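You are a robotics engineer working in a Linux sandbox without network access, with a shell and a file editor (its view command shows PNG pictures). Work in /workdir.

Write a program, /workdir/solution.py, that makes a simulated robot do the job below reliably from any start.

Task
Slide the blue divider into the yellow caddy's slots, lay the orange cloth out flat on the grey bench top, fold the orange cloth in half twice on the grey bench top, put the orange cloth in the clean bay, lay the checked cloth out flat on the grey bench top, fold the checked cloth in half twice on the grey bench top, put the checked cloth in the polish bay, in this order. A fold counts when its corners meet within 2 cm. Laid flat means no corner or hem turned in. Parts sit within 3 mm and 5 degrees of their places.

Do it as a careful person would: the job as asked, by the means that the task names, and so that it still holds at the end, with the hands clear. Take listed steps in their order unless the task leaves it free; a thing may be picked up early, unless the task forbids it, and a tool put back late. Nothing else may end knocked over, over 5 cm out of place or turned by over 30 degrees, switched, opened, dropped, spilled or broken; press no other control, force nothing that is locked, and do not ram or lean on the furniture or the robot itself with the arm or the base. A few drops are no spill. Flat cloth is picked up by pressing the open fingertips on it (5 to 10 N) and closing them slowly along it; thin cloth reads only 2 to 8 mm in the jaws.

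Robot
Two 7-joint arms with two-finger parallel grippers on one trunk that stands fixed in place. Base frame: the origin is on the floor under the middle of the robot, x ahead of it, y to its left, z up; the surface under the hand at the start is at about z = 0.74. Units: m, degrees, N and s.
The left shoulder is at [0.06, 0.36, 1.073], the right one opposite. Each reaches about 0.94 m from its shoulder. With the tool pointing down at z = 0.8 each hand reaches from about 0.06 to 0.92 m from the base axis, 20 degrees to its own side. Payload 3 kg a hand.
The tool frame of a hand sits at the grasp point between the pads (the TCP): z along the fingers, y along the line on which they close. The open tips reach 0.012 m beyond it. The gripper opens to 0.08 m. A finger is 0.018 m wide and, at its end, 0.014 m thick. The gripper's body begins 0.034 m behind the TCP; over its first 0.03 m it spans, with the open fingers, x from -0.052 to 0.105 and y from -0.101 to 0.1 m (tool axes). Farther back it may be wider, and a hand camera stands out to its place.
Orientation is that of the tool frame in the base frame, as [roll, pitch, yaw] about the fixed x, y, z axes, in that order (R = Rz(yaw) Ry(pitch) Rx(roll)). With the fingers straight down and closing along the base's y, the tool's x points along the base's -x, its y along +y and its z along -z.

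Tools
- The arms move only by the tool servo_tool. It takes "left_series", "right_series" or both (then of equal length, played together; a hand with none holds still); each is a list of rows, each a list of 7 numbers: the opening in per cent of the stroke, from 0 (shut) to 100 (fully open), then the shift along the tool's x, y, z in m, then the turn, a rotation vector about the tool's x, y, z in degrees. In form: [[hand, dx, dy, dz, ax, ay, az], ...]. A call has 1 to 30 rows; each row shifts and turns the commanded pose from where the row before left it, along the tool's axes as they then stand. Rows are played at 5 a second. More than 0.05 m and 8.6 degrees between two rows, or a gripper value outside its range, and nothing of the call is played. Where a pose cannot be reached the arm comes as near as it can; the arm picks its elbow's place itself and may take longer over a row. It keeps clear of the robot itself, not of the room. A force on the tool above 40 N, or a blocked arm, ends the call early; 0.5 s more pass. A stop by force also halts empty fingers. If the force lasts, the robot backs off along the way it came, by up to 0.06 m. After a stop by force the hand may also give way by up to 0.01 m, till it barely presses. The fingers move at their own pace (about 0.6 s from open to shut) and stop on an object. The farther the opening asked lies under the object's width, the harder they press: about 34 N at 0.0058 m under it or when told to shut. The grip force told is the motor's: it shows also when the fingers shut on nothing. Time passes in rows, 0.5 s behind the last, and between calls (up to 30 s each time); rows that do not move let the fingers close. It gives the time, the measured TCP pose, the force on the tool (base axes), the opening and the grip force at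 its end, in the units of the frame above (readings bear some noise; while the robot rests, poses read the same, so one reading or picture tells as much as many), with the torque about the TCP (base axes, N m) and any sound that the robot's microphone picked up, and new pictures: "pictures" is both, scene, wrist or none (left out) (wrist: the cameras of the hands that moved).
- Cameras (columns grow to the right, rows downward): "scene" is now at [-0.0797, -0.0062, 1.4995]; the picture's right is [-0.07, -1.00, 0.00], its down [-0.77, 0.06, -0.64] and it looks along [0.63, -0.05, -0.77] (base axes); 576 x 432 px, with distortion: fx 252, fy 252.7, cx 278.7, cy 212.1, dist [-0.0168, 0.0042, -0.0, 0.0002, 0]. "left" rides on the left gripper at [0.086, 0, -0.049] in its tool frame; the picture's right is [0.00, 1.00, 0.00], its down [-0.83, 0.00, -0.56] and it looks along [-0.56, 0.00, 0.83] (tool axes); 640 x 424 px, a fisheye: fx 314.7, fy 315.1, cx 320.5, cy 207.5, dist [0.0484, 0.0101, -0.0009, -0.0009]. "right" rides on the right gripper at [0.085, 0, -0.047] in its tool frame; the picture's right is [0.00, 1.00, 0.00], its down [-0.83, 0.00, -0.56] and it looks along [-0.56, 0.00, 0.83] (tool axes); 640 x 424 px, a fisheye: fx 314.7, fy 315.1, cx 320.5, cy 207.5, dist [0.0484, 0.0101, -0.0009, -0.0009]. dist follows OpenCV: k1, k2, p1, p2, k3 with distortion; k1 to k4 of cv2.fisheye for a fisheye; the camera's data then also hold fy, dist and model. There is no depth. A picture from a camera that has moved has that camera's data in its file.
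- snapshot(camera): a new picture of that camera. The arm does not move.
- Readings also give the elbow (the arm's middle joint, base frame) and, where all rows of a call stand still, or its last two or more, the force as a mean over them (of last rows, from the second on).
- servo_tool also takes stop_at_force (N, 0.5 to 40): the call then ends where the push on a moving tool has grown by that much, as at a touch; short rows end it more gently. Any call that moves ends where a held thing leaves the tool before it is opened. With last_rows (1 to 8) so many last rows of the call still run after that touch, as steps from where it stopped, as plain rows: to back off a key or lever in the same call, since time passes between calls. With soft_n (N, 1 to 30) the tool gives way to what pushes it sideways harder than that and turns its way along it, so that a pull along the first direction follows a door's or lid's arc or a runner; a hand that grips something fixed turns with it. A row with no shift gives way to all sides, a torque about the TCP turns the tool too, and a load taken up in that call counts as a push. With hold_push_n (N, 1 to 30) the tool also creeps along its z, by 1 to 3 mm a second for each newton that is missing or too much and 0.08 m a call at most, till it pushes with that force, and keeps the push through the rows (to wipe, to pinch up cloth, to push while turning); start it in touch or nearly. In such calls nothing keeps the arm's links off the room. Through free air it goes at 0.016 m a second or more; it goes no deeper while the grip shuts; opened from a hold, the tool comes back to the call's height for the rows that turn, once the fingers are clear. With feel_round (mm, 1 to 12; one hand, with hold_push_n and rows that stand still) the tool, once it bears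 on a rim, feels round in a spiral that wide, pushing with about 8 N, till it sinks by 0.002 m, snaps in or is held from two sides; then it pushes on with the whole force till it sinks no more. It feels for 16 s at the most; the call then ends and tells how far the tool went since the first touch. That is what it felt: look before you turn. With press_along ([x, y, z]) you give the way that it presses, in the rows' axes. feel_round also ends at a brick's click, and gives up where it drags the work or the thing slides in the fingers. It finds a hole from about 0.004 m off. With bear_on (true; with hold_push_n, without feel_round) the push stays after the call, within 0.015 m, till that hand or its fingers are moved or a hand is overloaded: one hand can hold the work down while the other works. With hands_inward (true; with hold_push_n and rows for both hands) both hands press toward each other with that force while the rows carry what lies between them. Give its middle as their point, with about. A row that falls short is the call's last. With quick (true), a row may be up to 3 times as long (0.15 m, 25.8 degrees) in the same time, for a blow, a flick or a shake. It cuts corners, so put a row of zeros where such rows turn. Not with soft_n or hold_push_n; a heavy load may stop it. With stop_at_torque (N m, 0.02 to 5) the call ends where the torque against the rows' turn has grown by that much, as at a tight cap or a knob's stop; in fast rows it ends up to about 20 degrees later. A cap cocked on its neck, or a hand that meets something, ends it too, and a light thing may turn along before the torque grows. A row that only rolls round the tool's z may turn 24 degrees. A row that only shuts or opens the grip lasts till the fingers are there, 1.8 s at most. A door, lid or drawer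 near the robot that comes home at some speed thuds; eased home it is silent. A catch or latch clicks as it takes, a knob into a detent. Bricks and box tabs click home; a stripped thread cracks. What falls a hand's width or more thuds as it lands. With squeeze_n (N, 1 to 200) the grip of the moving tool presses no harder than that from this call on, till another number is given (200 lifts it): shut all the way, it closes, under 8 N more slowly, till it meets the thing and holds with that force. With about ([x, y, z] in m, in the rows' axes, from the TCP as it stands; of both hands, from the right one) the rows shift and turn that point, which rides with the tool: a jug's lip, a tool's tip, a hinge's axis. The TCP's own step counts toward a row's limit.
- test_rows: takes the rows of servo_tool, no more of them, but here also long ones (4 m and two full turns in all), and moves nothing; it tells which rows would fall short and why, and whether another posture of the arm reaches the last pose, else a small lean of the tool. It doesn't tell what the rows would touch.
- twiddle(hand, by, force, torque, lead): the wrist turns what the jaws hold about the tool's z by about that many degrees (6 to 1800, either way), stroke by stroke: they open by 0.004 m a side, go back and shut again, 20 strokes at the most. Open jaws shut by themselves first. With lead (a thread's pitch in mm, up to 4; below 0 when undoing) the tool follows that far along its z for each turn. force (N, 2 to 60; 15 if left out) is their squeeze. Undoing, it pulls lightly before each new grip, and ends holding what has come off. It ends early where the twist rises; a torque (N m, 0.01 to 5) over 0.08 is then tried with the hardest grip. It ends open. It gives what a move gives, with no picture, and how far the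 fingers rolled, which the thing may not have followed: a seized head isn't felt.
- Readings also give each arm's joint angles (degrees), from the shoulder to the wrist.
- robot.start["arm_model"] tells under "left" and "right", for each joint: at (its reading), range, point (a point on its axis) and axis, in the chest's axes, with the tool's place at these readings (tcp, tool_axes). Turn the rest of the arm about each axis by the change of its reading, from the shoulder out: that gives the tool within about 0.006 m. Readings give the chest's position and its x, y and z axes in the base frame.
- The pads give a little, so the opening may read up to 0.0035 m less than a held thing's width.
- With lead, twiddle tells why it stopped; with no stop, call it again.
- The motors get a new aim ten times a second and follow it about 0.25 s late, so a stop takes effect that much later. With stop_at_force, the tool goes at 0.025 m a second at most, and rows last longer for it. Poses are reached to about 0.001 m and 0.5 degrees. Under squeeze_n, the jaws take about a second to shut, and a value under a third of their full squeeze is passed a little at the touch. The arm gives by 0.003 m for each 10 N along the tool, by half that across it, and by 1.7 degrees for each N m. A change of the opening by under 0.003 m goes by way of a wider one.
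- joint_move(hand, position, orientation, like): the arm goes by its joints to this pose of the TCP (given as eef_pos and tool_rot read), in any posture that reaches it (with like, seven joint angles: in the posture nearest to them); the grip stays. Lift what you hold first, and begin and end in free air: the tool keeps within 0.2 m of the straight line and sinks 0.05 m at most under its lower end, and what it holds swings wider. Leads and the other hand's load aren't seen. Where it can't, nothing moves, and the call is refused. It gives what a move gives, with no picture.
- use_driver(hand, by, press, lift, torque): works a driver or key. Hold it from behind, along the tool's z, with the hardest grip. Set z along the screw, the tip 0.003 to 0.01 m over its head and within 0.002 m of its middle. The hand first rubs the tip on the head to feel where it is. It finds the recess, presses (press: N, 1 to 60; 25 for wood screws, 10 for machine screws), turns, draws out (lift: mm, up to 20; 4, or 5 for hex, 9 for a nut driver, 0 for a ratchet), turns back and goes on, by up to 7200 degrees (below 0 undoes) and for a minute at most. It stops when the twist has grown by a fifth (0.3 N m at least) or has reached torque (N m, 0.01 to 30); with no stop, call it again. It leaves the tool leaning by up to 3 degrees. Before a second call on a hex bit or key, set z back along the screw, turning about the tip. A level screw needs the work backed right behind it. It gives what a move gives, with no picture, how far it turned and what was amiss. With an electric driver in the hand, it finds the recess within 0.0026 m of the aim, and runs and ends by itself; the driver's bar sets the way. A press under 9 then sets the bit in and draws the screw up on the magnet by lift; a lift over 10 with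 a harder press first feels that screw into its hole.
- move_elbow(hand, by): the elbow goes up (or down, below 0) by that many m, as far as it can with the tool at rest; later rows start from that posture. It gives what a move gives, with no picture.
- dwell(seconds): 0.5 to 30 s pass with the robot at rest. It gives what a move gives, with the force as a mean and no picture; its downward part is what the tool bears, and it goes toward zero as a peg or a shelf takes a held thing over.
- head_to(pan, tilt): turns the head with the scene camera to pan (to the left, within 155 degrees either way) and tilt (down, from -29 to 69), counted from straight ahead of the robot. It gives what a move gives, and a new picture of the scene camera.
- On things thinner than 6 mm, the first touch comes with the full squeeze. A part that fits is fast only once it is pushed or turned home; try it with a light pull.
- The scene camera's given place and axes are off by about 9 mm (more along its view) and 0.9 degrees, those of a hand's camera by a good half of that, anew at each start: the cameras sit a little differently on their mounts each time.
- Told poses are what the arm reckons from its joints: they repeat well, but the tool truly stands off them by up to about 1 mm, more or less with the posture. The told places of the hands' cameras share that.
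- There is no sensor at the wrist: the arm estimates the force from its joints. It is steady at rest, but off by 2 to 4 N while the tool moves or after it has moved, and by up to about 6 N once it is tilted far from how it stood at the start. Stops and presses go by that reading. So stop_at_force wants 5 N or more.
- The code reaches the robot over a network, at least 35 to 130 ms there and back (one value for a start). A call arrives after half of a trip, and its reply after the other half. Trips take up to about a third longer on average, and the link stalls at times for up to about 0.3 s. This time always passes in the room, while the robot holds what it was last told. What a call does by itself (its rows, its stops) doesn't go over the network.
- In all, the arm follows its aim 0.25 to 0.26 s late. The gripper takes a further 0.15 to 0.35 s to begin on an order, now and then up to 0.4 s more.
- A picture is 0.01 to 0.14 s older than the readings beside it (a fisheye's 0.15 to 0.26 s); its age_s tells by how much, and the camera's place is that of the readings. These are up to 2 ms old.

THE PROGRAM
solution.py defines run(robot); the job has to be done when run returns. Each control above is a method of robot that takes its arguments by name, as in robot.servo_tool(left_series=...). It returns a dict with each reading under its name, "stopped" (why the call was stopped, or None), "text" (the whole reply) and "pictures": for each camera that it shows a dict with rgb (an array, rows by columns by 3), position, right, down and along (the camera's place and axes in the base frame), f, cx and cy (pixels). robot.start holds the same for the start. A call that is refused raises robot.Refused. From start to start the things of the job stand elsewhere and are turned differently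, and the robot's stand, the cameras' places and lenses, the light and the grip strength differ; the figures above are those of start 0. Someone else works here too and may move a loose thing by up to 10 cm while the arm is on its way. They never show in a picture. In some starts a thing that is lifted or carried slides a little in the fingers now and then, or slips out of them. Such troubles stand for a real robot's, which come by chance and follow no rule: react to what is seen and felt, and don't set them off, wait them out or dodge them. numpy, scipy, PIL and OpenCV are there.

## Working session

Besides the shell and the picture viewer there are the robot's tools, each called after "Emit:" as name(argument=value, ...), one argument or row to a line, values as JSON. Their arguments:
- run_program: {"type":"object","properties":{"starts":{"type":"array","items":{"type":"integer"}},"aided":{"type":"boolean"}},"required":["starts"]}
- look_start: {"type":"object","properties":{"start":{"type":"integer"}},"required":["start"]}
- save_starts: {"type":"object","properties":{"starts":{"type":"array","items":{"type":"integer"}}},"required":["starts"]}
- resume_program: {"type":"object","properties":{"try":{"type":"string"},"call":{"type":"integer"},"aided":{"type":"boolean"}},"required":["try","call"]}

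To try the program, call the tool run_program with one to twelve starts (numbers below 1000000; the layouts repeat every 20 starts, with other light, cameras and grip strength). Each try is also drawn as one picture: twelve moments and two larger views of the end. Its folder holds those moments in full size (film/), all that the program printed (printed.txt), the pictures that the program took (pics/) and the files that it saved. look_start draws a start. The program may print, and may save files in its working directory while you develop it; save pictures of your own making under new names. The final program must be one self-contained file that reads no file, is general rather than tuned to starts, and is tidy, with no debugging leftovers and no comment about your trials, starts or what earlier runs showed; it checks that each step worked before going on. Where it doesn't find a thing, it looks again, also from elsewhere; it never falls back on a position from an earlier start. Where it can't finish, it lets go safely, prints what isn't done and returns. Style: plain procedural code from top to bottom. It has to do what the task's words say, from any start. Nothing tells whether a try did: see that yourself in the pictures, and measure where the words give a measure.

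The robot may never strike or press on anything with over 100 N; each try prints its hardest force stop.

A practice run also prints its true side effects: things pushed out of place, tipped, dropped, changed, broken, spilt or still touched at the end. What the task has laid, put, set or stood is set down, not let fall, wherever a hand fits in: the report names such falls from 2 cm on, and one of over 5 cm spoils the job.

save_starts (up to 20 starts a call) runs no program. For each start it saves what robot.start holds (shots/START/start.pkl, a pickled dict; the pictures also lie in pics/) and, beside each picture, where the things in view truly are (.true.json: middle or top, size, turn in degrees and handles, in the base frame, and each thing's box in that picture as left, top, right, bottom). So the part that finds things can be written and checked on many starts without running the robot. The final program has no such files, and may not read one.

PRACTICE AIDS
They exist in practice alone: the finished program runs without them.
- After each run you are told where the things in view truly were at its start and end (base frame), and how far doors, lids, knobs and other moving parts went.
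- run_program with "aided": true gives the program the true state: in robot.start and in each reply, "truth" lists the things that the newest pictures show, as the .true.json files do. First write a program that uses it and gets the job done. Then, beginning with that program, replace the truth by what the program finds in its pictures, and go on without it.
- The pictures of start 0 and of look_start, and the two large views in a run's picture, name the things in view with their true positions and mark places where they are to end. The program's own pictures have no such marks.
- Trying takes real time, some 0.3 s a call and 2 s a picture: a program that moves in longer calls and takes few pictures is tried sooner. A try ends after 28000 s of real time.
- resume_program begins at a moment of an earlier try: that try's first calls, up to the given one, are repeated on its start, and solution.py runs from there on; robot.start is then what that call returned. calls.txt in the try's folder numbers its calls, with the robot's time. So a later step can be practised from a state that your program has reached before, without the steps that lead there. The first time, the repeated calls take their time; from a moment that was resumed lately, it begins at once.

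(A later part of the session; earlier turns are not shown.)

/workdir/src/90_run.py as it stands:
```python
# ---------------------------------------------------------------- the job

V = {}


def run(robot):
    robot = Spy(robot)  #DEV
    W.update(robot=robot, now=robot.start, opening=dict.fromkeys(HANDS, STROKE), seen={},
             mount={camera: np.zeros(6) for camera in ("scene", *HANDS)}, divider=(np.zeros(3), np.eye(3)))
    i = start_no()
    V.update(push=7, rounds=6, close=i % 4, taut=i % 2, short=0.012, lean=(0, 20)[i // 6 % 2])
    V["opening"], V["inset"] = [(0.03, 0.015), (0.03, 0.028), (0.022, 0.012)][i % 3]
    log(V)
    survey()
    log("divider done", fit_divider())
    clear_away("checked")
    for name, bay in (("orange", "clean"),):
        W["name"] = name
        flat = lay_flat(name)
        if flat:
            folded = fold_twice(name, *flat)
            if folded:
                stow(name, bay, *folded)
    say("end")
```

```bash
cd /workdir && cat src/40_cloth.py dev/aid.py dev/x7.py build.sh
```

```text
# ---------------------------------------------------------------- cloths in pictures

def cloth_in(picture, name, z=BENCH + 0.003):
    """The cloth's outline on the bench as points 4 mm apart, and whether all of it shows."""
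    cell, x0, y0 = 0.002, W["front"] - 0.02, W["wall"] + 0.004
    view, clear = top_view(picture, (x0, x0 + 0.70), (y0, W["caddy"][1] + 0.25), z, cell)
    tone = cv2.GaussianBlur(balanced(view), (0, 0), 0.6)
    red, green, blue = np.moveaxis(tone / (tone.mean(2, keepdims=True) + 0.03), 2, 0)
    orange = (red - green > 0.42) & (green > 0.9 * blue)
    if name == "orange":
        mask = orange & (green < 0.66 * red)
    else:
        squares = clear & (green - red > 0.10) & (green - blue > 0.06)
        foreign = grown(orange | (green - blue > 0.45) | (blue - green > 0.2), 3)
        mask = (green - blue > 0.045) & grown(squares, 16) & ~foreign
    mask = cv2.morphologyEx((mask & clear).astype(np.uint8), cv2.MORPH_OPEN, np.ones((3, 3), np.uint8))
    parts = blobs(mask, 600)
    if not parts:
        return None, False
    part = filled(parts[0])
    rim = rim_of(part)[:, ::-1] * cell + [x0, y0]
    rim = np.mean([np.roll(rim, k, 0) for k in (-1, 0, 1)], axis=0)
    run = np.concatenate([[0], np.cumsum(np.linalg.norm(np.diff(rim, axis=0), axis=1))])
    even = np.arange(0, run[-1], 0.004)
    return np.column_stack([np.interp(even, run, rim[:, k]) for k in (0, 1)]), not (grown(part, 3) & ~clear).any()


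def area_of(outline):
    return cv2.contourArea(outline.astype(np.float32))


def centre_of(outline):
    m = cv2.moments(outline.astype(np.float32))
    return np.array([m["m10"], m["m01"]]) / m["m00"]


def look_at(name):
    """The cloth's outline, seen from above by the right hand; None if it is nowhere to be seen."""
    W["opening"].update(left=STROKE, right=STROKE)
    middle = np.array([W["front"] + 0.22, W["caddy"][1] - 0.37])
    places = [middle + d for d in ([0, 0], [0.15, -0.12], [0.15, 0.15], [-0.05, 0.28])]
    spot, outline = W["seen"].get(name, middle), None
    for _ in range(6):
        spot = np.clip(spot, [W["front"] + 0.15, W["wall"] + 0.22], [0.68, W["caddy"][1] - 0.10])
        travel({"left": resting("left"), "right": lens_at(*spot, 1.25, 0)}, rest=2)
        W["picture"] = photo("right")
        outline, whole = cloth_in(W["picture"], name)
        if outline is None:
            if not places:
                return None
            spot = places.pop(0)
            continue
        W["seen"][name] = spot = (outline.min(0) + outline.max(0)) / 2
        if whole:
            break
    snapshot_log(name, outline)  #DEV
    return outline


def rectangle_around(outline, size):
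    """The corners of the rectangle of this size whose sides run along most of the outline.

    They come as far left, far right, near right, near left; size is (along x, along y).
    """
    best = (-np.inf, None)
    for heading in np.arange(-45, 45, 1.0):
        axes = spin(heading)[:2, :2]
        points = outline @ axes
        low, high = np.percentile(points, [3, 97], axis=0)
        options = np.array([low + size / 2, (low + high) / 2, high - size / 2])
        for middle in ([a, b] for a in options[:, 0] for b in options[:, 1]):
            outside = (np.abs(points - middle) - size / 2).max(1)
            score = np.exp(-(outside / 0.006) ** 2).sum() - (outside > 0.012).sum()
            if score > best[0]:
                best = (score, (middle + np.array([[1, 1], [1, -1], [-1, -1], [-1, 1]]) * size / 2) @ axes.T)
    return best[1]


def nearest(outline, points):
    return outline[np.linalg.norm(outline[None] - points[:, None], axis=2).argmin(1)]


def own_corners(outline, corners):
    """The outline's points that stand out farthest toward the rectangle's corners."""
    outward = corners - corners.mean(0)
    return outline[(outward @ outline.T).argmax(1)]


def shortfall(outline, corners):
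    """How far the outline stays from the rectangle at its corners, and at worst along its sides."""
    sides = np.vstack([a + np.linspace(0.1, 0.9, 17)[:, None] * (b - a) for a, b in zip(corners, np.roll(corners, -1, 0))])
    return np.linalg.norm(nearest(outline, corners) - corners, axis=1), np.linalg.norm(nearest(outline, sides) - sides, axis=1).max()


# ---------------------------------------------------------------- handling cloth

def free_at(hand, xy, heading):
    """Whether the hand reaches the bench there, clear of the wall and the caddy."""
    if np.linalg.norm(xy - SHOULDER[hand]) > 0.78 or abs(heading - MID_HEADING[hand]) > 125:
        return False
    body = [[a, b] for a in (-0.105, -0.03, 0.052) for b in (-0.10, -0.05, 0, 0.05, 0.10) if a > -0.1 or abs(b) < 0.06]
    body = xy + np.array(body) @ spin(heading)[:2, :2].T
    from_caddy = np.abs((body - W["caddy"][:2]) @ spin(W["caddy"][2])[:2, :2]) - CADDY[:2] / 2
    return body[:, 1].min() > W["wall"] + 0.015 and from_caddy.max(1).min() > 0.003


def pinch(spots, opening):
    """Presses the open fingertips on the cloth at these (place, heading) and closes them along it."""
    for hand in spots:
        W["opening"][hand] = opening
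    ways = {hand: [above(xy, 0.12, heading), above(xy, 0.025, heading)] for hand, (xy, heading) in spots.items()}
    if not travel({hand: ways.get(hand, resting(hand)) for hand in HANDS}):
        return False
    move({hand: above(xy, 0.008, heading) for hand, (xy, heading) in spots.items()}, step=0.009)
    grip(spots, opening, rows=4, hold_push_n=V["push"])
    say("touch", spots)  #DEV
    if V["close"] == 0:
        grip(spots, 0.0, squeeze_n=30)
    elif V["close"] == 1:
        grip(spots, 0.0)
    elif V["close"] == 2:
        grip(spots, 0.0, rows=3, hold_push_n=V["push"], squeeze_n=30)
    else:
        grip(spots, 0.0, squeeze_n=7)
        grip(spots, 0.0, squeeze_n=200)
    say("pinch", spots)  #DEV
    if all(width(hand) > 0.0006 for hand in spots):
        return True
    let_go(spots)
    return False


def let_go(hands):
    grip(hands, 0.04)
    move({hand: raised(pose(hand), 0.05) for hand in hands}, step=0.02)


def carry(ways, **options):
    """Takes hands that hold cloth through their poses. Where that is cut short, they sink to the last one."""
    if move(ways, **options):
        return True
    move({hand: np.atleast_2d(way)[-1] for hand, way in ways.items()}, step=0.03)
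    return False


def clear_away(name):
    """Moves this cloth to the far right, out of the space in which the other one is folded."""
    goal = np.array([min(W["front"] + 0.46, 0.80), W["wall"] + 0.125])
    for _ in range(3):
        outline = look_at(name)
        if outline is None or not ((outline[:, 0] < W["front"] + 0.42) & (outline[:, 1] > W["wall"] + 0.27)).any():
            return
        spot = centre_of(outline)
        spot[1] = max(spot[1], W["wall"] + 0.125)
        if pinch({"right": (spot, 0.0)}, 0.06):
            carry({"right": [above(spot, 0.20, 0), above(goal, 0.20, 0), above(goal, 0.035, 0)]})
            let_go(["right"])
            W["seen"][name] = goal


def draw_out(name, outline, held_last):
    """Lets the cloth hang from a tip and draws it out on the bench, which bares the corner farthest from it."""
    centre = centre_of(outline)
    inward = (np.roll(outline, 8, 0) + np.roll(outline, -8, 0)) / 2 - outline
    sharp = (inward * (centre - outline)).sum(1) / np.linalg.norm(centre - outline, axis=1)
    score = np.linalg.norm(outline - (centre if held_last is None else held_last), axis=1) + 3 * sharp
    for i in np.argsort(-score):
        way_in = unit(unit(centre - outline[i]) + (unit(inward[i]) if sharp[i] > 0.008 else 0))
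        spot = outline[i] + 0.022 * way_in
        headings = [h for h in (wrap(bearing(way_in) + turn, MID_HEADING["right"]) for turn in (-90, 90)) if free_at("right", spot, h)]
        if headings and spot[0] > W["front"] + 0.02:
            break
    else:
        return None
    heading = min(headings, key=lambda h: abs(h - MID_HEADING["right"]))
    log("draw", np.round(spot, 3), round(heading))  #DEV
    if not pinch({"right": (spot, heading)}, 0.04):
        return outline[i]
    length = CLOTH[name] * 2 ** 0.5
    start = np.array([W["front"] + 0.21, W["caddy"][1] - 0.17])
    end = start - [0, length + 0.02]
    turned = 0.0 if toward(heading + 90) @ way_in > 0 else 180.0
    carry({"right": [above(spot, 0.15, heading), above((spot + start) / 2, length + 0.02, (heading + turned) / 2), above(start, length + 0.02, turned)]}, rest=2)
    cl(name, "hang")  #DEV
    carry({"right": [above(start - [0, 0.04], length - 0.06, turned), above(end + [0, 0.10], 0.04, turned), above(end, 0.008, turned)]}, step=0.035)
    let_go(["right"])
    W["seen"][name] = (start + end) / 2
    return end


def hem_grips(left, right, inward, inset):
    """Where both hands pinch a hem with these ends, or None if they can't."""
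    along = unit(left - right)
    spots = {"left": (left - 0.017 * along + inset * inward, wrap(bearing(-along), MID_HEADING["left"])),
             "right": (right + 0.017 * along + inset * inward, wrap(bearing(along), MID_HEADING["right"]))}
    apart = spots["left"][0] - spots["right"][0]
    if np.linalg.norm(apart) > 0.195 and apart[1] > 0.115 and all(free_at(hand, *spots[hand]) for hand in HANDS):
        return spots
    return None


def best_hem(outline, corners):
    """The best hem for both hands, as (what its ends lack of being corners, grips, direction into the cloth)."""
    hems = []
    for i in range(4):
        side = corners[[i, (i + 1) % 4]]
        along = unit(side[0] - side[1])
        across = unit(corners.mean(0) - side.mean(0))
        # A point of the hem itself serves better than one that lies as far inward.
        lack = np.array([np.hypot((outline - corner) @ along, 1.6 * (outline - corner) @ across) for corner in side])
        ends = sorted(outline[lack.argmin(1)], key=lambda p: -p[1])
        if np.linalg.norm(ends[0] - ends[1]) > 0.1:
            inward = toward(bearing(ends[0] - ends[1]) + 90)
            inward *= np.sign(inward @ across)
            spots = hem_grips(*ends, inward, V["inset"])
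            if spots:
                hems.append((lack.min(1).sum(), spots, inward))
    return hems


def spread(name, spots, inward):
    """Lifts the cloth by a hem until it hangs free, and lays it down again with that hem leading."""
    if not pinch(spots, V["opening"]):
        return False
    side = CLOTH[name]
    apart = np.linalg.norm(spots["left"][0] - spots["right"][0])
    lead = -np.sign(inward[0])
    middle = np.array([W["front"] + 0.055 + side / 2, W["caddy"][1] - 0.215 - side / 2])
    start, end = middle[0] - lead * (side / 2 + 0.02), middle[0] + lead * (side / 2 - V["inset"])

    def both(x, height, apart):
        return above([x, middle[1] + apart / 2], height, -90), above([x, middle[1] - apart / 2], height, 90)

    def ways(*pairs):
        return dict(zip(HANDS, zip(*pairs)))

    lifted = tuple(above(spots[hand][0], 0.12, spots[hand][1]) for hand in HANDS)
    if carry(ways(lifted, both(start + lead * 0.04, side + 0.03, apart), both(start, side + 0.02, apart))):
        say("hung")  #DEV
        if V["taut"]:
            move(ways(both(start, side + 0.02, side - 0.02)), step=0.004, stop_at_force=5)
            apart = pose("left")[1] - pose("right")[1] - 0.003
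            say("taut")  #DEV
        cl(name, "hang")  #DEV
    carry(ways(both(start + lead * 0.03, side - 0.05, apart), both(end - lead * 0.05, 0.035, apart), both(end, 0.005, apart)), step=0.03)
    say("laid")  #DEV
    let_go(HANDS)
    W["seen"][name] = middle
    return np.array([end, middle[1]])


def lay_flat(name):
    """Spreads the cloth until it lies flat and square to the robot. Gives its outline and corners."""
    held_last, best, stalled = None, 0.0, 0
    for turn in range(V["rounds"] + 1):
        outline = look_at(name)
        if outline is None:
            return None
        corners = rectangle_around(outline, np.full(2, CLOTH[name]))
        at_corners, at_sides = shortfall(outline, corners)
        share = area_of(outline) / CLOTH[name] ** 2
        hems = best_hem(outline, corners)
        log("state", name, turn, "share %.2f" % share, "corners", np.round(at_corners * 1000), "sides %.0f" % (at_sides * 1000), "hems", [round(h[0], 3) for h in hems])  #DEV
        if at_corners.max() < 0.017 and at_sides < 0.013 and share > 0.93 and fold_grips(outline, corners):
            return outline, corners
        if turn == V["rounds"]:
            return None
        stalled = 0 if share > best + 0.02 else stalled + 1
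        best = max(best, share)
        lack, spots, inward = min(hems, key=lambda hem: hem[0], default=(1, None, None))
        if lack < 0.16 and stalled < 3:
            laid = spread(name, spots, inward)
            held_last = held_last if laid is False else laid
        else:
            held_last, best, stalled = draw_out(name, outline, held_last), 0.0, 0
    return None


def fold_grips(outline, corners):
    tips = own_corners(outline, corners)
    return hem_grips(tips[0], tips[1], unit(corners[3] - corners[0]), V["inset"])


def fold_over(spots, goals, height, last):
    """Carries pinched places to their goals along an arc and lets go."""
    ways = {}
    for hand, (xy, heading) in spots.items():
        side = np.sign(toward(heading + 90) @ (goals[hand] - xy))
        ways[hand] = [above(xy + (goals[hand] - xy) * (1 - np.cos(np.pi * t)) / 2, height * np.sin(np.pi * t) + last * t, heading, 0, -side * V["lean"] * t)
                      for t in np.linspace(0, 1, 13)[1:]]
    done = carry(ways, step=0.03, rest=1)
    say("over", spots)  #DEV
    photo("right"); cl(W["name"], "held")  #DEV
    grip(spots, 0.04)
    photo("right"); cl(W["name"], "open")  #DEV
    let_go(spots)
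    return done


def fold_twice(name, outline, corners):
    """Folds the far half onto the near one, then the right half onto the left one."""
    side = CLOTH[name]
    spots = fold_grips(outline, corners)
    tips = own_corners(outline, corners)
    back = unit(corners[3] - corners[0])
    shift = (tips[2] + tips[3]) / 2 - V["short"] * back - (spots["left"][0] + spots["right"][0]) / 2
    if not pinch(spots, V["opening"]):
        return None
    photo("right")  #DEV
    fold_over(spots, {hand: spots[hand][0] + shift for hand in HANDS}, 0.36 * side, 0.010)
    outline = look_at(name)
    corners = rectangle_around(outline, np.array([side / 2, side]))
    log("fold1", np.round(shortfall(outline, corners)[0] * 1000), np.round(cv2.minAreaRect(outline.astype(np.float32))[1], 3))  #DEV
    if shortfall(outline, corners)[0].max() > 0.05:
        return None
    left, right = nearest(outline, np.array([corners[0] + corners[3], corners[1] + corners[2]]) / 2)
    way = unit(corners[0] - corners[1])
    spots = {"right": (right + V["inset"] * way, bearing(way) - 90)}
    if not pinch(spots, V["opening"]):
        return None
    photo("right")  #DEV
    fold_over(spots, {"right": left - V["short"] * way}, 0.33 * side, 0.014)
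    outline = look_at(name)
    corners = rectangle_around(outline, np.full(2, side / 2))
    log("fold2", np.round(shortfall(outline, corners)[0] * 1000), np.round(cv2.minAreaRect(outline.astype(np.float32))[1], 3))  #DEV
    return outline, corners


def stow(name, bay, outline, corners):
    """Takes the folded cloth by its open edge and lays it into its bay."""
    way = unit(corners[0] - corners[1])
    edge = nearest(outline, (corners[:1] + corners[3:]) / 2)[0]
    spot, heading = edge - 0.03 * way, bearing(way) - 90
    if not pinch({"left": (spot, heading)}, 0.045):
        return False
    photo("left")  #DEV
    turned, length = W["caddy"][2], CLOTH[name] / 2 - 0.02
    along = W["bay"][bay]
    move({"left": [above(spot, 0.08, heading), above(spot, length + 0.08, heading), above(in_caddy(along, -0.06), length + 0.08, turned)]}, step=0.03, rest=2)
    photo("left"); cl(name, "carried")  #DEV
    move({"left": [above(in_caddy(along, -0.06), length + 0.02, turned), above(in_caddy(along, 0.02), 0.05, turned), above(in_caddy(along, 0.045), 0.03, turned)]}, step=0.015)
    say("in bay", ["left"])  #DEV
    grip(["left"], 0.03)
    move({"left": raised(pose("left"), 0.10)}, step=0.02)
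    W["opening"]["left"] = STROKE
    travel({"left": lens_at(*in_caddy(along), 1.08, 0)}, rest=2)
    photo("left"); cl(name, "stowed")  #DEV
    return True



import time
STARTS={0: [0.543, 0.2934, 0.9866], 1: [0.4734, 0.2556, 1.0824], 2: [0.5218, 0.212, 1.0417], 3: [0.5691, 0.2068, 1.0203], 4: [0.5251, 0.1282, 0.9927], 5: [0.6208, 0.2337, 1.0762], 6: [0.5815, 0.1917, 0.9908], 7: [0.5793, 0.2485, 0.992], 8: [0.5557, 0.1659, 1.095], 9: [0.6393, 0.2428, 1.0041], 10: [0.4792, 0.0734, 0.9965], 11: [0.6127, 0.2671, 1.0768], 12: [0.5164, 0.1738, 1.0063], 13: [0.5843, 0.2169, 1.0846], 14: [0.6298, 0.282, 1.0693], 15: [0.5476, 0.2002, 1.0675], 16: [0.5257, 0.1527, 0.9993], 17: [0.534, 0.1495, 1.0515], 18: [0.5488, 0.2823, 1.0899], 19: [0.6439, 0.2283, 1.0689]}
LOG=open("log.txt","w")
T0=time.time()
def log(*a):
    print(*a,file=LOG,flush=True)
def start_no():
    p=np.array(W["robot"].start["left_eef_pos"])
    return min(STARTS,key=lambda i:np.linalg.norm(p-STARTS[i]))
TR={}
def note(r):
    if r and r.get("truth"):
        for o in r["truth"]: TR[o["name"]]=o
def truth(name):
    t=TR.get(name)
    if name=="blue divider" and t: return (t["centre"],t["yaw"],t["tilt"])
    if name=="yellow wiper caddy" and not t: return {"centre":None}
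    return t
class Spy:
    def __init__(s,r):
        s.r=r; s.start=r.start; s.Refused=r.Refused; s.n=0; note(r.start)
    def __getattr__(s,k):
        f=getattr(s.r,k)
        def g(**kw):
            out=f(**kw); s.n+=1; note(out)
            if out.get("stopped") and "as much as was asked" not in out["stopped"]: log("   STOP call",s.n,out["stopped"][:150])
            return out
        return g

def say(tag="",hands=("left","right")):
    n = W["now"]
    log(tag, "#%d t=%.0f(%.0f)" % (W["robot"].n,n["clock"],time.time()-T0), *["| %s %s F%s w%.1f" % (h[0].upper(), np.round(n[h + "_eef_pos"],4).tolist(), n[h + "_wrist_force"], 1000*n[h + "_grip_width"]) for h in hands], "elb %.2f" % n["right_elbow"][1])
def cl(name,tag=""):
    if tag=="hang" and TR: photo("scene")
    t = truth(name+" cloth")
    if not t: return
    c=np.array(t["own_corners"])
    log("   ",tag, name[:3], np.round(c*1000).astype(int).tolist(), "open",t["lies_open"], "top",t["top_z"],"sides",np.round(1000*np.linalg.norm(c-np.roll(c,-1,0),axis=1)).astype(int).tolist())
    return c
SHOT=[0]
def snapshot_log(name,outline):
    import pickle
    SHOT[0]+=1
    say("look%02d"%SHOT[0],[])
    cl(name,"seen")
    x0,y0=W["front"]-0.03,W["wall"]
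    v,_=top_view(W["picture"],(x0,x0+0.56),(y0,y0+0.72),BENCH+0.003,0.0015)
    v=np.clip(balanced(v)*130,0,255).astype(np.uint8)[:,:,::-1].copy()
    px=lambda p:(int((p[1]-y0)/0.0015),int((p[0]-x0)/0.0015))
    if outline is not None:
        for p in outline[::3]: cv2.circle(v,px(p),0,(255,255,0),-1)
    t=truth(name+" cloth")
    if t:
        for p in t["own_corners"]: cv2.circle(v,px(p),3,(0,255,255),1)
    cv2.imwrite("top%02d.png"%SHOT[0],v[::-1,::-1])
    pickle.dump(dict(name=name,outline=outline,truth=t,call=W["robot"].n,W={k:W[k] for k in ("front","wall","caddy","mount","picture")}),open("top%02d.pkl"%SHOT[0],"wb"))
V = {}
import random
def tr(name):
    return np.array(truth(name+" cloth")["own_corners"])
def xpinch(spots, opening, push=8):
    """spots: hand -> (xy, heading, lean)"""
    for h in spots: W["opening"][h]=opening
    ways={h:[above(xy,0.10,hd,ln),above(xy,0.03,hd,ln)] for h,(xy,hd,ln) in spots.items()}
    if not travel({h:ways.get(h,resting(h)) for h in HANDS},height=0.10): return False
    move({h:above(xy,0.008,hd,ln) for h,(xy,hd,ln) in spots.items()},step=0.008)
    grip(spots,opening,rows=5,hold_push_n=push)
    say("touch",spots)
    grip(spots,0.0,rows=2,hold_push_n=push,squeeze_n=30)
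    say("pinch",spots)
    if all(width(h)>0.0006 for h in spots): return True
    let_go(spots); return False
def release(hands,kind,lead,opening):
    fw=np.array([*lead,0,0,0,0])
    if kind==0: grip(hands,opening)
    elif kind==1:
        grip(hands,0.0,rows=4,hold_push_n=5); say("pressed",hands); grip(hands,opening)
    elif kind==2:
        move({h:raised(pose(h),0.004)+0.0*fw for h in hands})
        for h in hands: W["opening"][h]=opening
        move({h:pose(h)+0.03*fw for h in hands},step=0.004)
    move({h:raised(pose(h),0.05) for h in hands},step=0.015)
def lay(poses,length,lead,end_x,brush,low=0.005):
    """poses(x,height)-> dict. length: how far the cloth hangs under the fingertips"""
    start=np.clip(end_x-lead*(length+0.04+brush),0.28,0.74)
    def ways(*steps): return {h:[poses(*s)[h] for s in steps] for h in poses(0,0)}
    extra=abs(end_x-start)-length
    carry(ways((start+lead*0.03,length+0.03),(start,length+0.015)),rest=2)
    say("hung",list(poses(0,0))); cl(W["name"],"hang")
    carry(ways((start+lead*(0.04+extra*0.7),length-0.04),(end_x-lead*0.04,0.035),(end_x,low)),step=0.03)
    say("laid",list(poses(0,0)))
def xspread(name,a,b,inward,v,first=False):
    """a left corner, b right corner"""
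    side=CLOTH[name]; along=unit(a-b); al=v["alpha"]
    i_h,i_s=v["ins"]
    pa,pb=a-i_s*along+i_h*inward,b+i_s*along+i_h*inward
    lead=-np.sign(inward[0]); sg=np.sign(np.cross([*along,0],[*inward,0])[2])
    # alpha>0: fingers close along the diagonal
    ha,hb=bearing(-along)+sg*al,bearing(along)-sg*al
    ln=v["lean"]
    spots={"left":(pa,wrap(ha,-55),ln),"right":(pb,wrap(hb,55),ln)}
    if not xpinch(spots,v["op"]): return False
    photo("right")
    my=W["caddy"][1]-0.335
    gap=[np.linalg.norm(pa-pb)]
    def poses(x,h): return {"left":above([x,my+gap[0]/2],h,-90+sg*al,ln),"right":above([x,my-gap[0]/2],h,90-sg*al,ln)}
    carry({h:above(spots[h][0],0.12,spots[h][1],ln) for h in HANDS})
    mx=W["front"]+0.075+side/2 if lead>0 else W["front"]+0.045+side/2
    if first or v["taut"]:
        carry(poses(mx,side+0.03))
        move(poses(mx,side+0.03) if gap.insert(0,0.40 if first else side) else poses(mx,side+0.03),step=0.004,stop_at_force=5)
        gap[0]=pose("left")[1]-pose("right")[1]-0.002
        say("taut %.3f"%gap[0])
    lay(poses,side-i_h,lead,mx+lead*(side/2-i_h),v["brush"])
    release(HANDS,v["rel"],[lead,0],max(v["op"],0.04))
    W["seen"][name]=np.array([mx,my]); W["lead"]=lead
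    return True
def square(name,size=None):
    outline=look_at(name); side=CLOTH[name]
    corners=rectangle_around(outline,np.full(2,side) if size is None else np.array(size))
    ac,asd=shortfall(outline,corners); t=tr(name)
    d=np.linalg.norm(t[None,:,:2]-corners[:,None],axis=2)
    log("state share %.2f"%(area_of(outline)/side**2),"corners",np.round(ac*1000),"sides %.0f"%(asd*1000),"true",np.round(d.min(1)*1000),"rect",np.round(cv2.minAreaRect(outline.astype(np.float32))[1],3),"open",truth(name+" cloth")["lies_open"])
    return outline,corners
def run(robot):
    robot=Spy(robot)
    W.update(robot=robot, now=robot.start, opening=dict.fromkeys(HANDS, STROKE), seen={},
             mount={camera: np.zeros(6) for camera in ("scene", *HANDS)}, divider=(np.zeros(3), np.eye(3)))
    i=start_no(); rnd=random.Random(i)
    survey()
    log("divider done",fit_divider())
    if width("left")<0.01: move({"left":raised(pose("left"),0.05)}); move({"left":above(in_caddy(0,0.2),0.2,-90)}); grip(["left"],0.08)
    name,other=("orange","checked") if i%2==0 else ("checked","orange"); W["name"]=name; side=CLOTH[name]
    look_at(other); c=np.array(truth(other+" cloth")["centre"][:2])
    if xpinch({"right":(c,0,0)},0.06):
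        g=np.array([min(W["front"]+0.46,0.79),W["wall"]+0.125]) if other=="checked" else np.array([W["front"]+0.10,W["wall"]+0.125])
        carry({"right":[above(c,0.2,0),above(g,0.2,0),above(g,0.035,0)]}); let_go(["right"])
    outline=look_at(name); t=tr(name)[:,:2]
    a,b=t[2],t[3]; inward=toward(bearing(a-b)+90); inward*=np.sign(inward@(centre_of(outline)-(a+b)/2))
    VAR=[dict(alpha=0,op=0.05,ins=(0.022,0.016)),dict(alpha=0,op=0.04,ins=(0.032,0.016)),dict(alpha=-45,op=0.04,ins=(0.026,0.026)),
         dict(alpha=45,op=0.04,ins=(0.024,0.024)),dict(alpha=45,op=0.05,ins=(0.014,0.014)),dict(alpha=0,op=0.05,ins=(0.005,0.016))]
    for k in range(2):
        if xspread(name,a,b,inward,dict(VAR[0],op=0.04,ins=(0.012,0.014),lean=25,taut=1,brush=0.08,rel=0),True): break
    for k in range(5):
        outline,corners=square(name)
        if area_of(outline)<0.5*side**2: break
        v=dict(VAR[(i//2+k)%6],lean=15,taut=0,brush=rnd.choice([0,0.1]),rel=(i+k)%3)
        tips=own_corners(outline,corners); t=tr(name)[:,:2]
        j=(3,2) if W.get("lead",1)>0 else (0,1)
        inward=unit(corners.mean(0)-corners[list(j)].mean(0))
        log("VARIANT",v,"held",j)
        xspread(name,tips[j[0]],tips[j[1]],inward,v)
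    outline,corners=square(name)
    if area_of(outline)<0.8*side**2: return say("end")
    op=(0.04,0.05,0.06)[i//2%3]; my=W["caddy"][1]-0.335
    # first fold, by the middles of the side hems
    l,r=(corners[0]+corners[3])/2,(corners[1]+corners[2])/2; along=unit(l-r); l,r=l-0.02*along,r+0.02*along
    log("FOLD1",op)
    if not xpinch({"left":(l,bearing(-along),15),"right":(r,bearing(along),15)},op): return say("end")
    gap=np.linalg.norm(l-r)
    def poses(x,h): return {"left":above([x,my+gap/2],h,-90,15),"right":above([x,my-gap/2],h,90,15)}
    carry({h:raised(pose(h),side/2+0.02) for h in HANDS},step=0.02)
    lay(poses,side/2-op/2+0.012,-1,W["front"]+0.14,0.08)
    release(HANDS,0,[-1,0],0.03)
    outline,corners=square(name,(side/2,side)); t=tr(name); log("PAIRS1",np.round(np.sort([np.linalg.norm(p-q) for k,p in enumerate(t) for q in t[:k]])*1000))
    c=corners.mean(0); along=unit(corners[0]-corners[1])
    if not xpinch({"right":(c,bearing(along)-90,0)},op): return say("end")
    carry({"right":raised(pose("right"),side/2+0.02)},step=0.02)
    lay(lambda x,h:{"right":above([x,my],h,90)},side/2-op/2+0.012,-1,W["front"]+0.14,0.08,0.008)
    release(["right"],0,[-1,0],0.03)
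    outline,corners=square(name,(side/2,side/2)); t=tr(name); log("PAIRS2",np.round(np.sort([np.linalg.norm(p-q) for k,p in enumerate(t) for q in t[:k]])*1000))
    inward=unit(corners[0]-corners[3]); c=(corners[2]+corners[3])/2+(0.015,0.035)[i//6]*inward; hd=bearing(inward)-90
    if not xpinch({"left":(c,hd,0)},0.06): return say("end")
    bay=W["bay"]["clean" if name=="orange" else "polish"]; L=side/2-0.015
    carry({"left":[above(c,L+0.08,hd),above(in_caddy(bay,-0.075),L+0.08,-180 if i%4<0 else 0)]},step=0.03,rest=2); cl(name,"hang")
    # cloth trails on the inner finger's side: heading 0 has it to the left, so the hand goes to the right
    carry({"left":[above(in_caddy(bay,0.06),L+0.08,0),above(in_caddy(bay,0.06),L+0.015,0),above(in_caddy(bay,0.02),L-0.03,0),above(in_caddy(bay,-0.045),0.04,0),above(in_caddy(bay,-0.05),0.028,0)]},step=0.015)
    say("in bay",["left"]); grip(["left"],0.03); move({"left":raised(pose("left"),0.1)},step=0.02); W["opening"]["left"]=STROKE
    travel({"left":lens_at(*in_caddy(bay),1.08,0)},rest=2); photo("left"); cl(name,"stowed")
    t=tr(name); log("PAIRS3",np.round(np.sort([np.linalg.norm(p-q) for k,p in enumerate(t) for q in t[:k]])*1000))
    say("end")
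#!/bin/bash
# build.sh dev [runfile] | final
cd /workdir/src
if [ "$1" = final ]; then cat [0-8]*.py 90_run.py | grep -v '#DEV' > ../solution.py
else cat [0-8]*.py ../dev/aid.py ${2:-90_run.py} > ../solution.py; fi
python3 -m py_compile ../solution.py && wc -l ../solution.py
```

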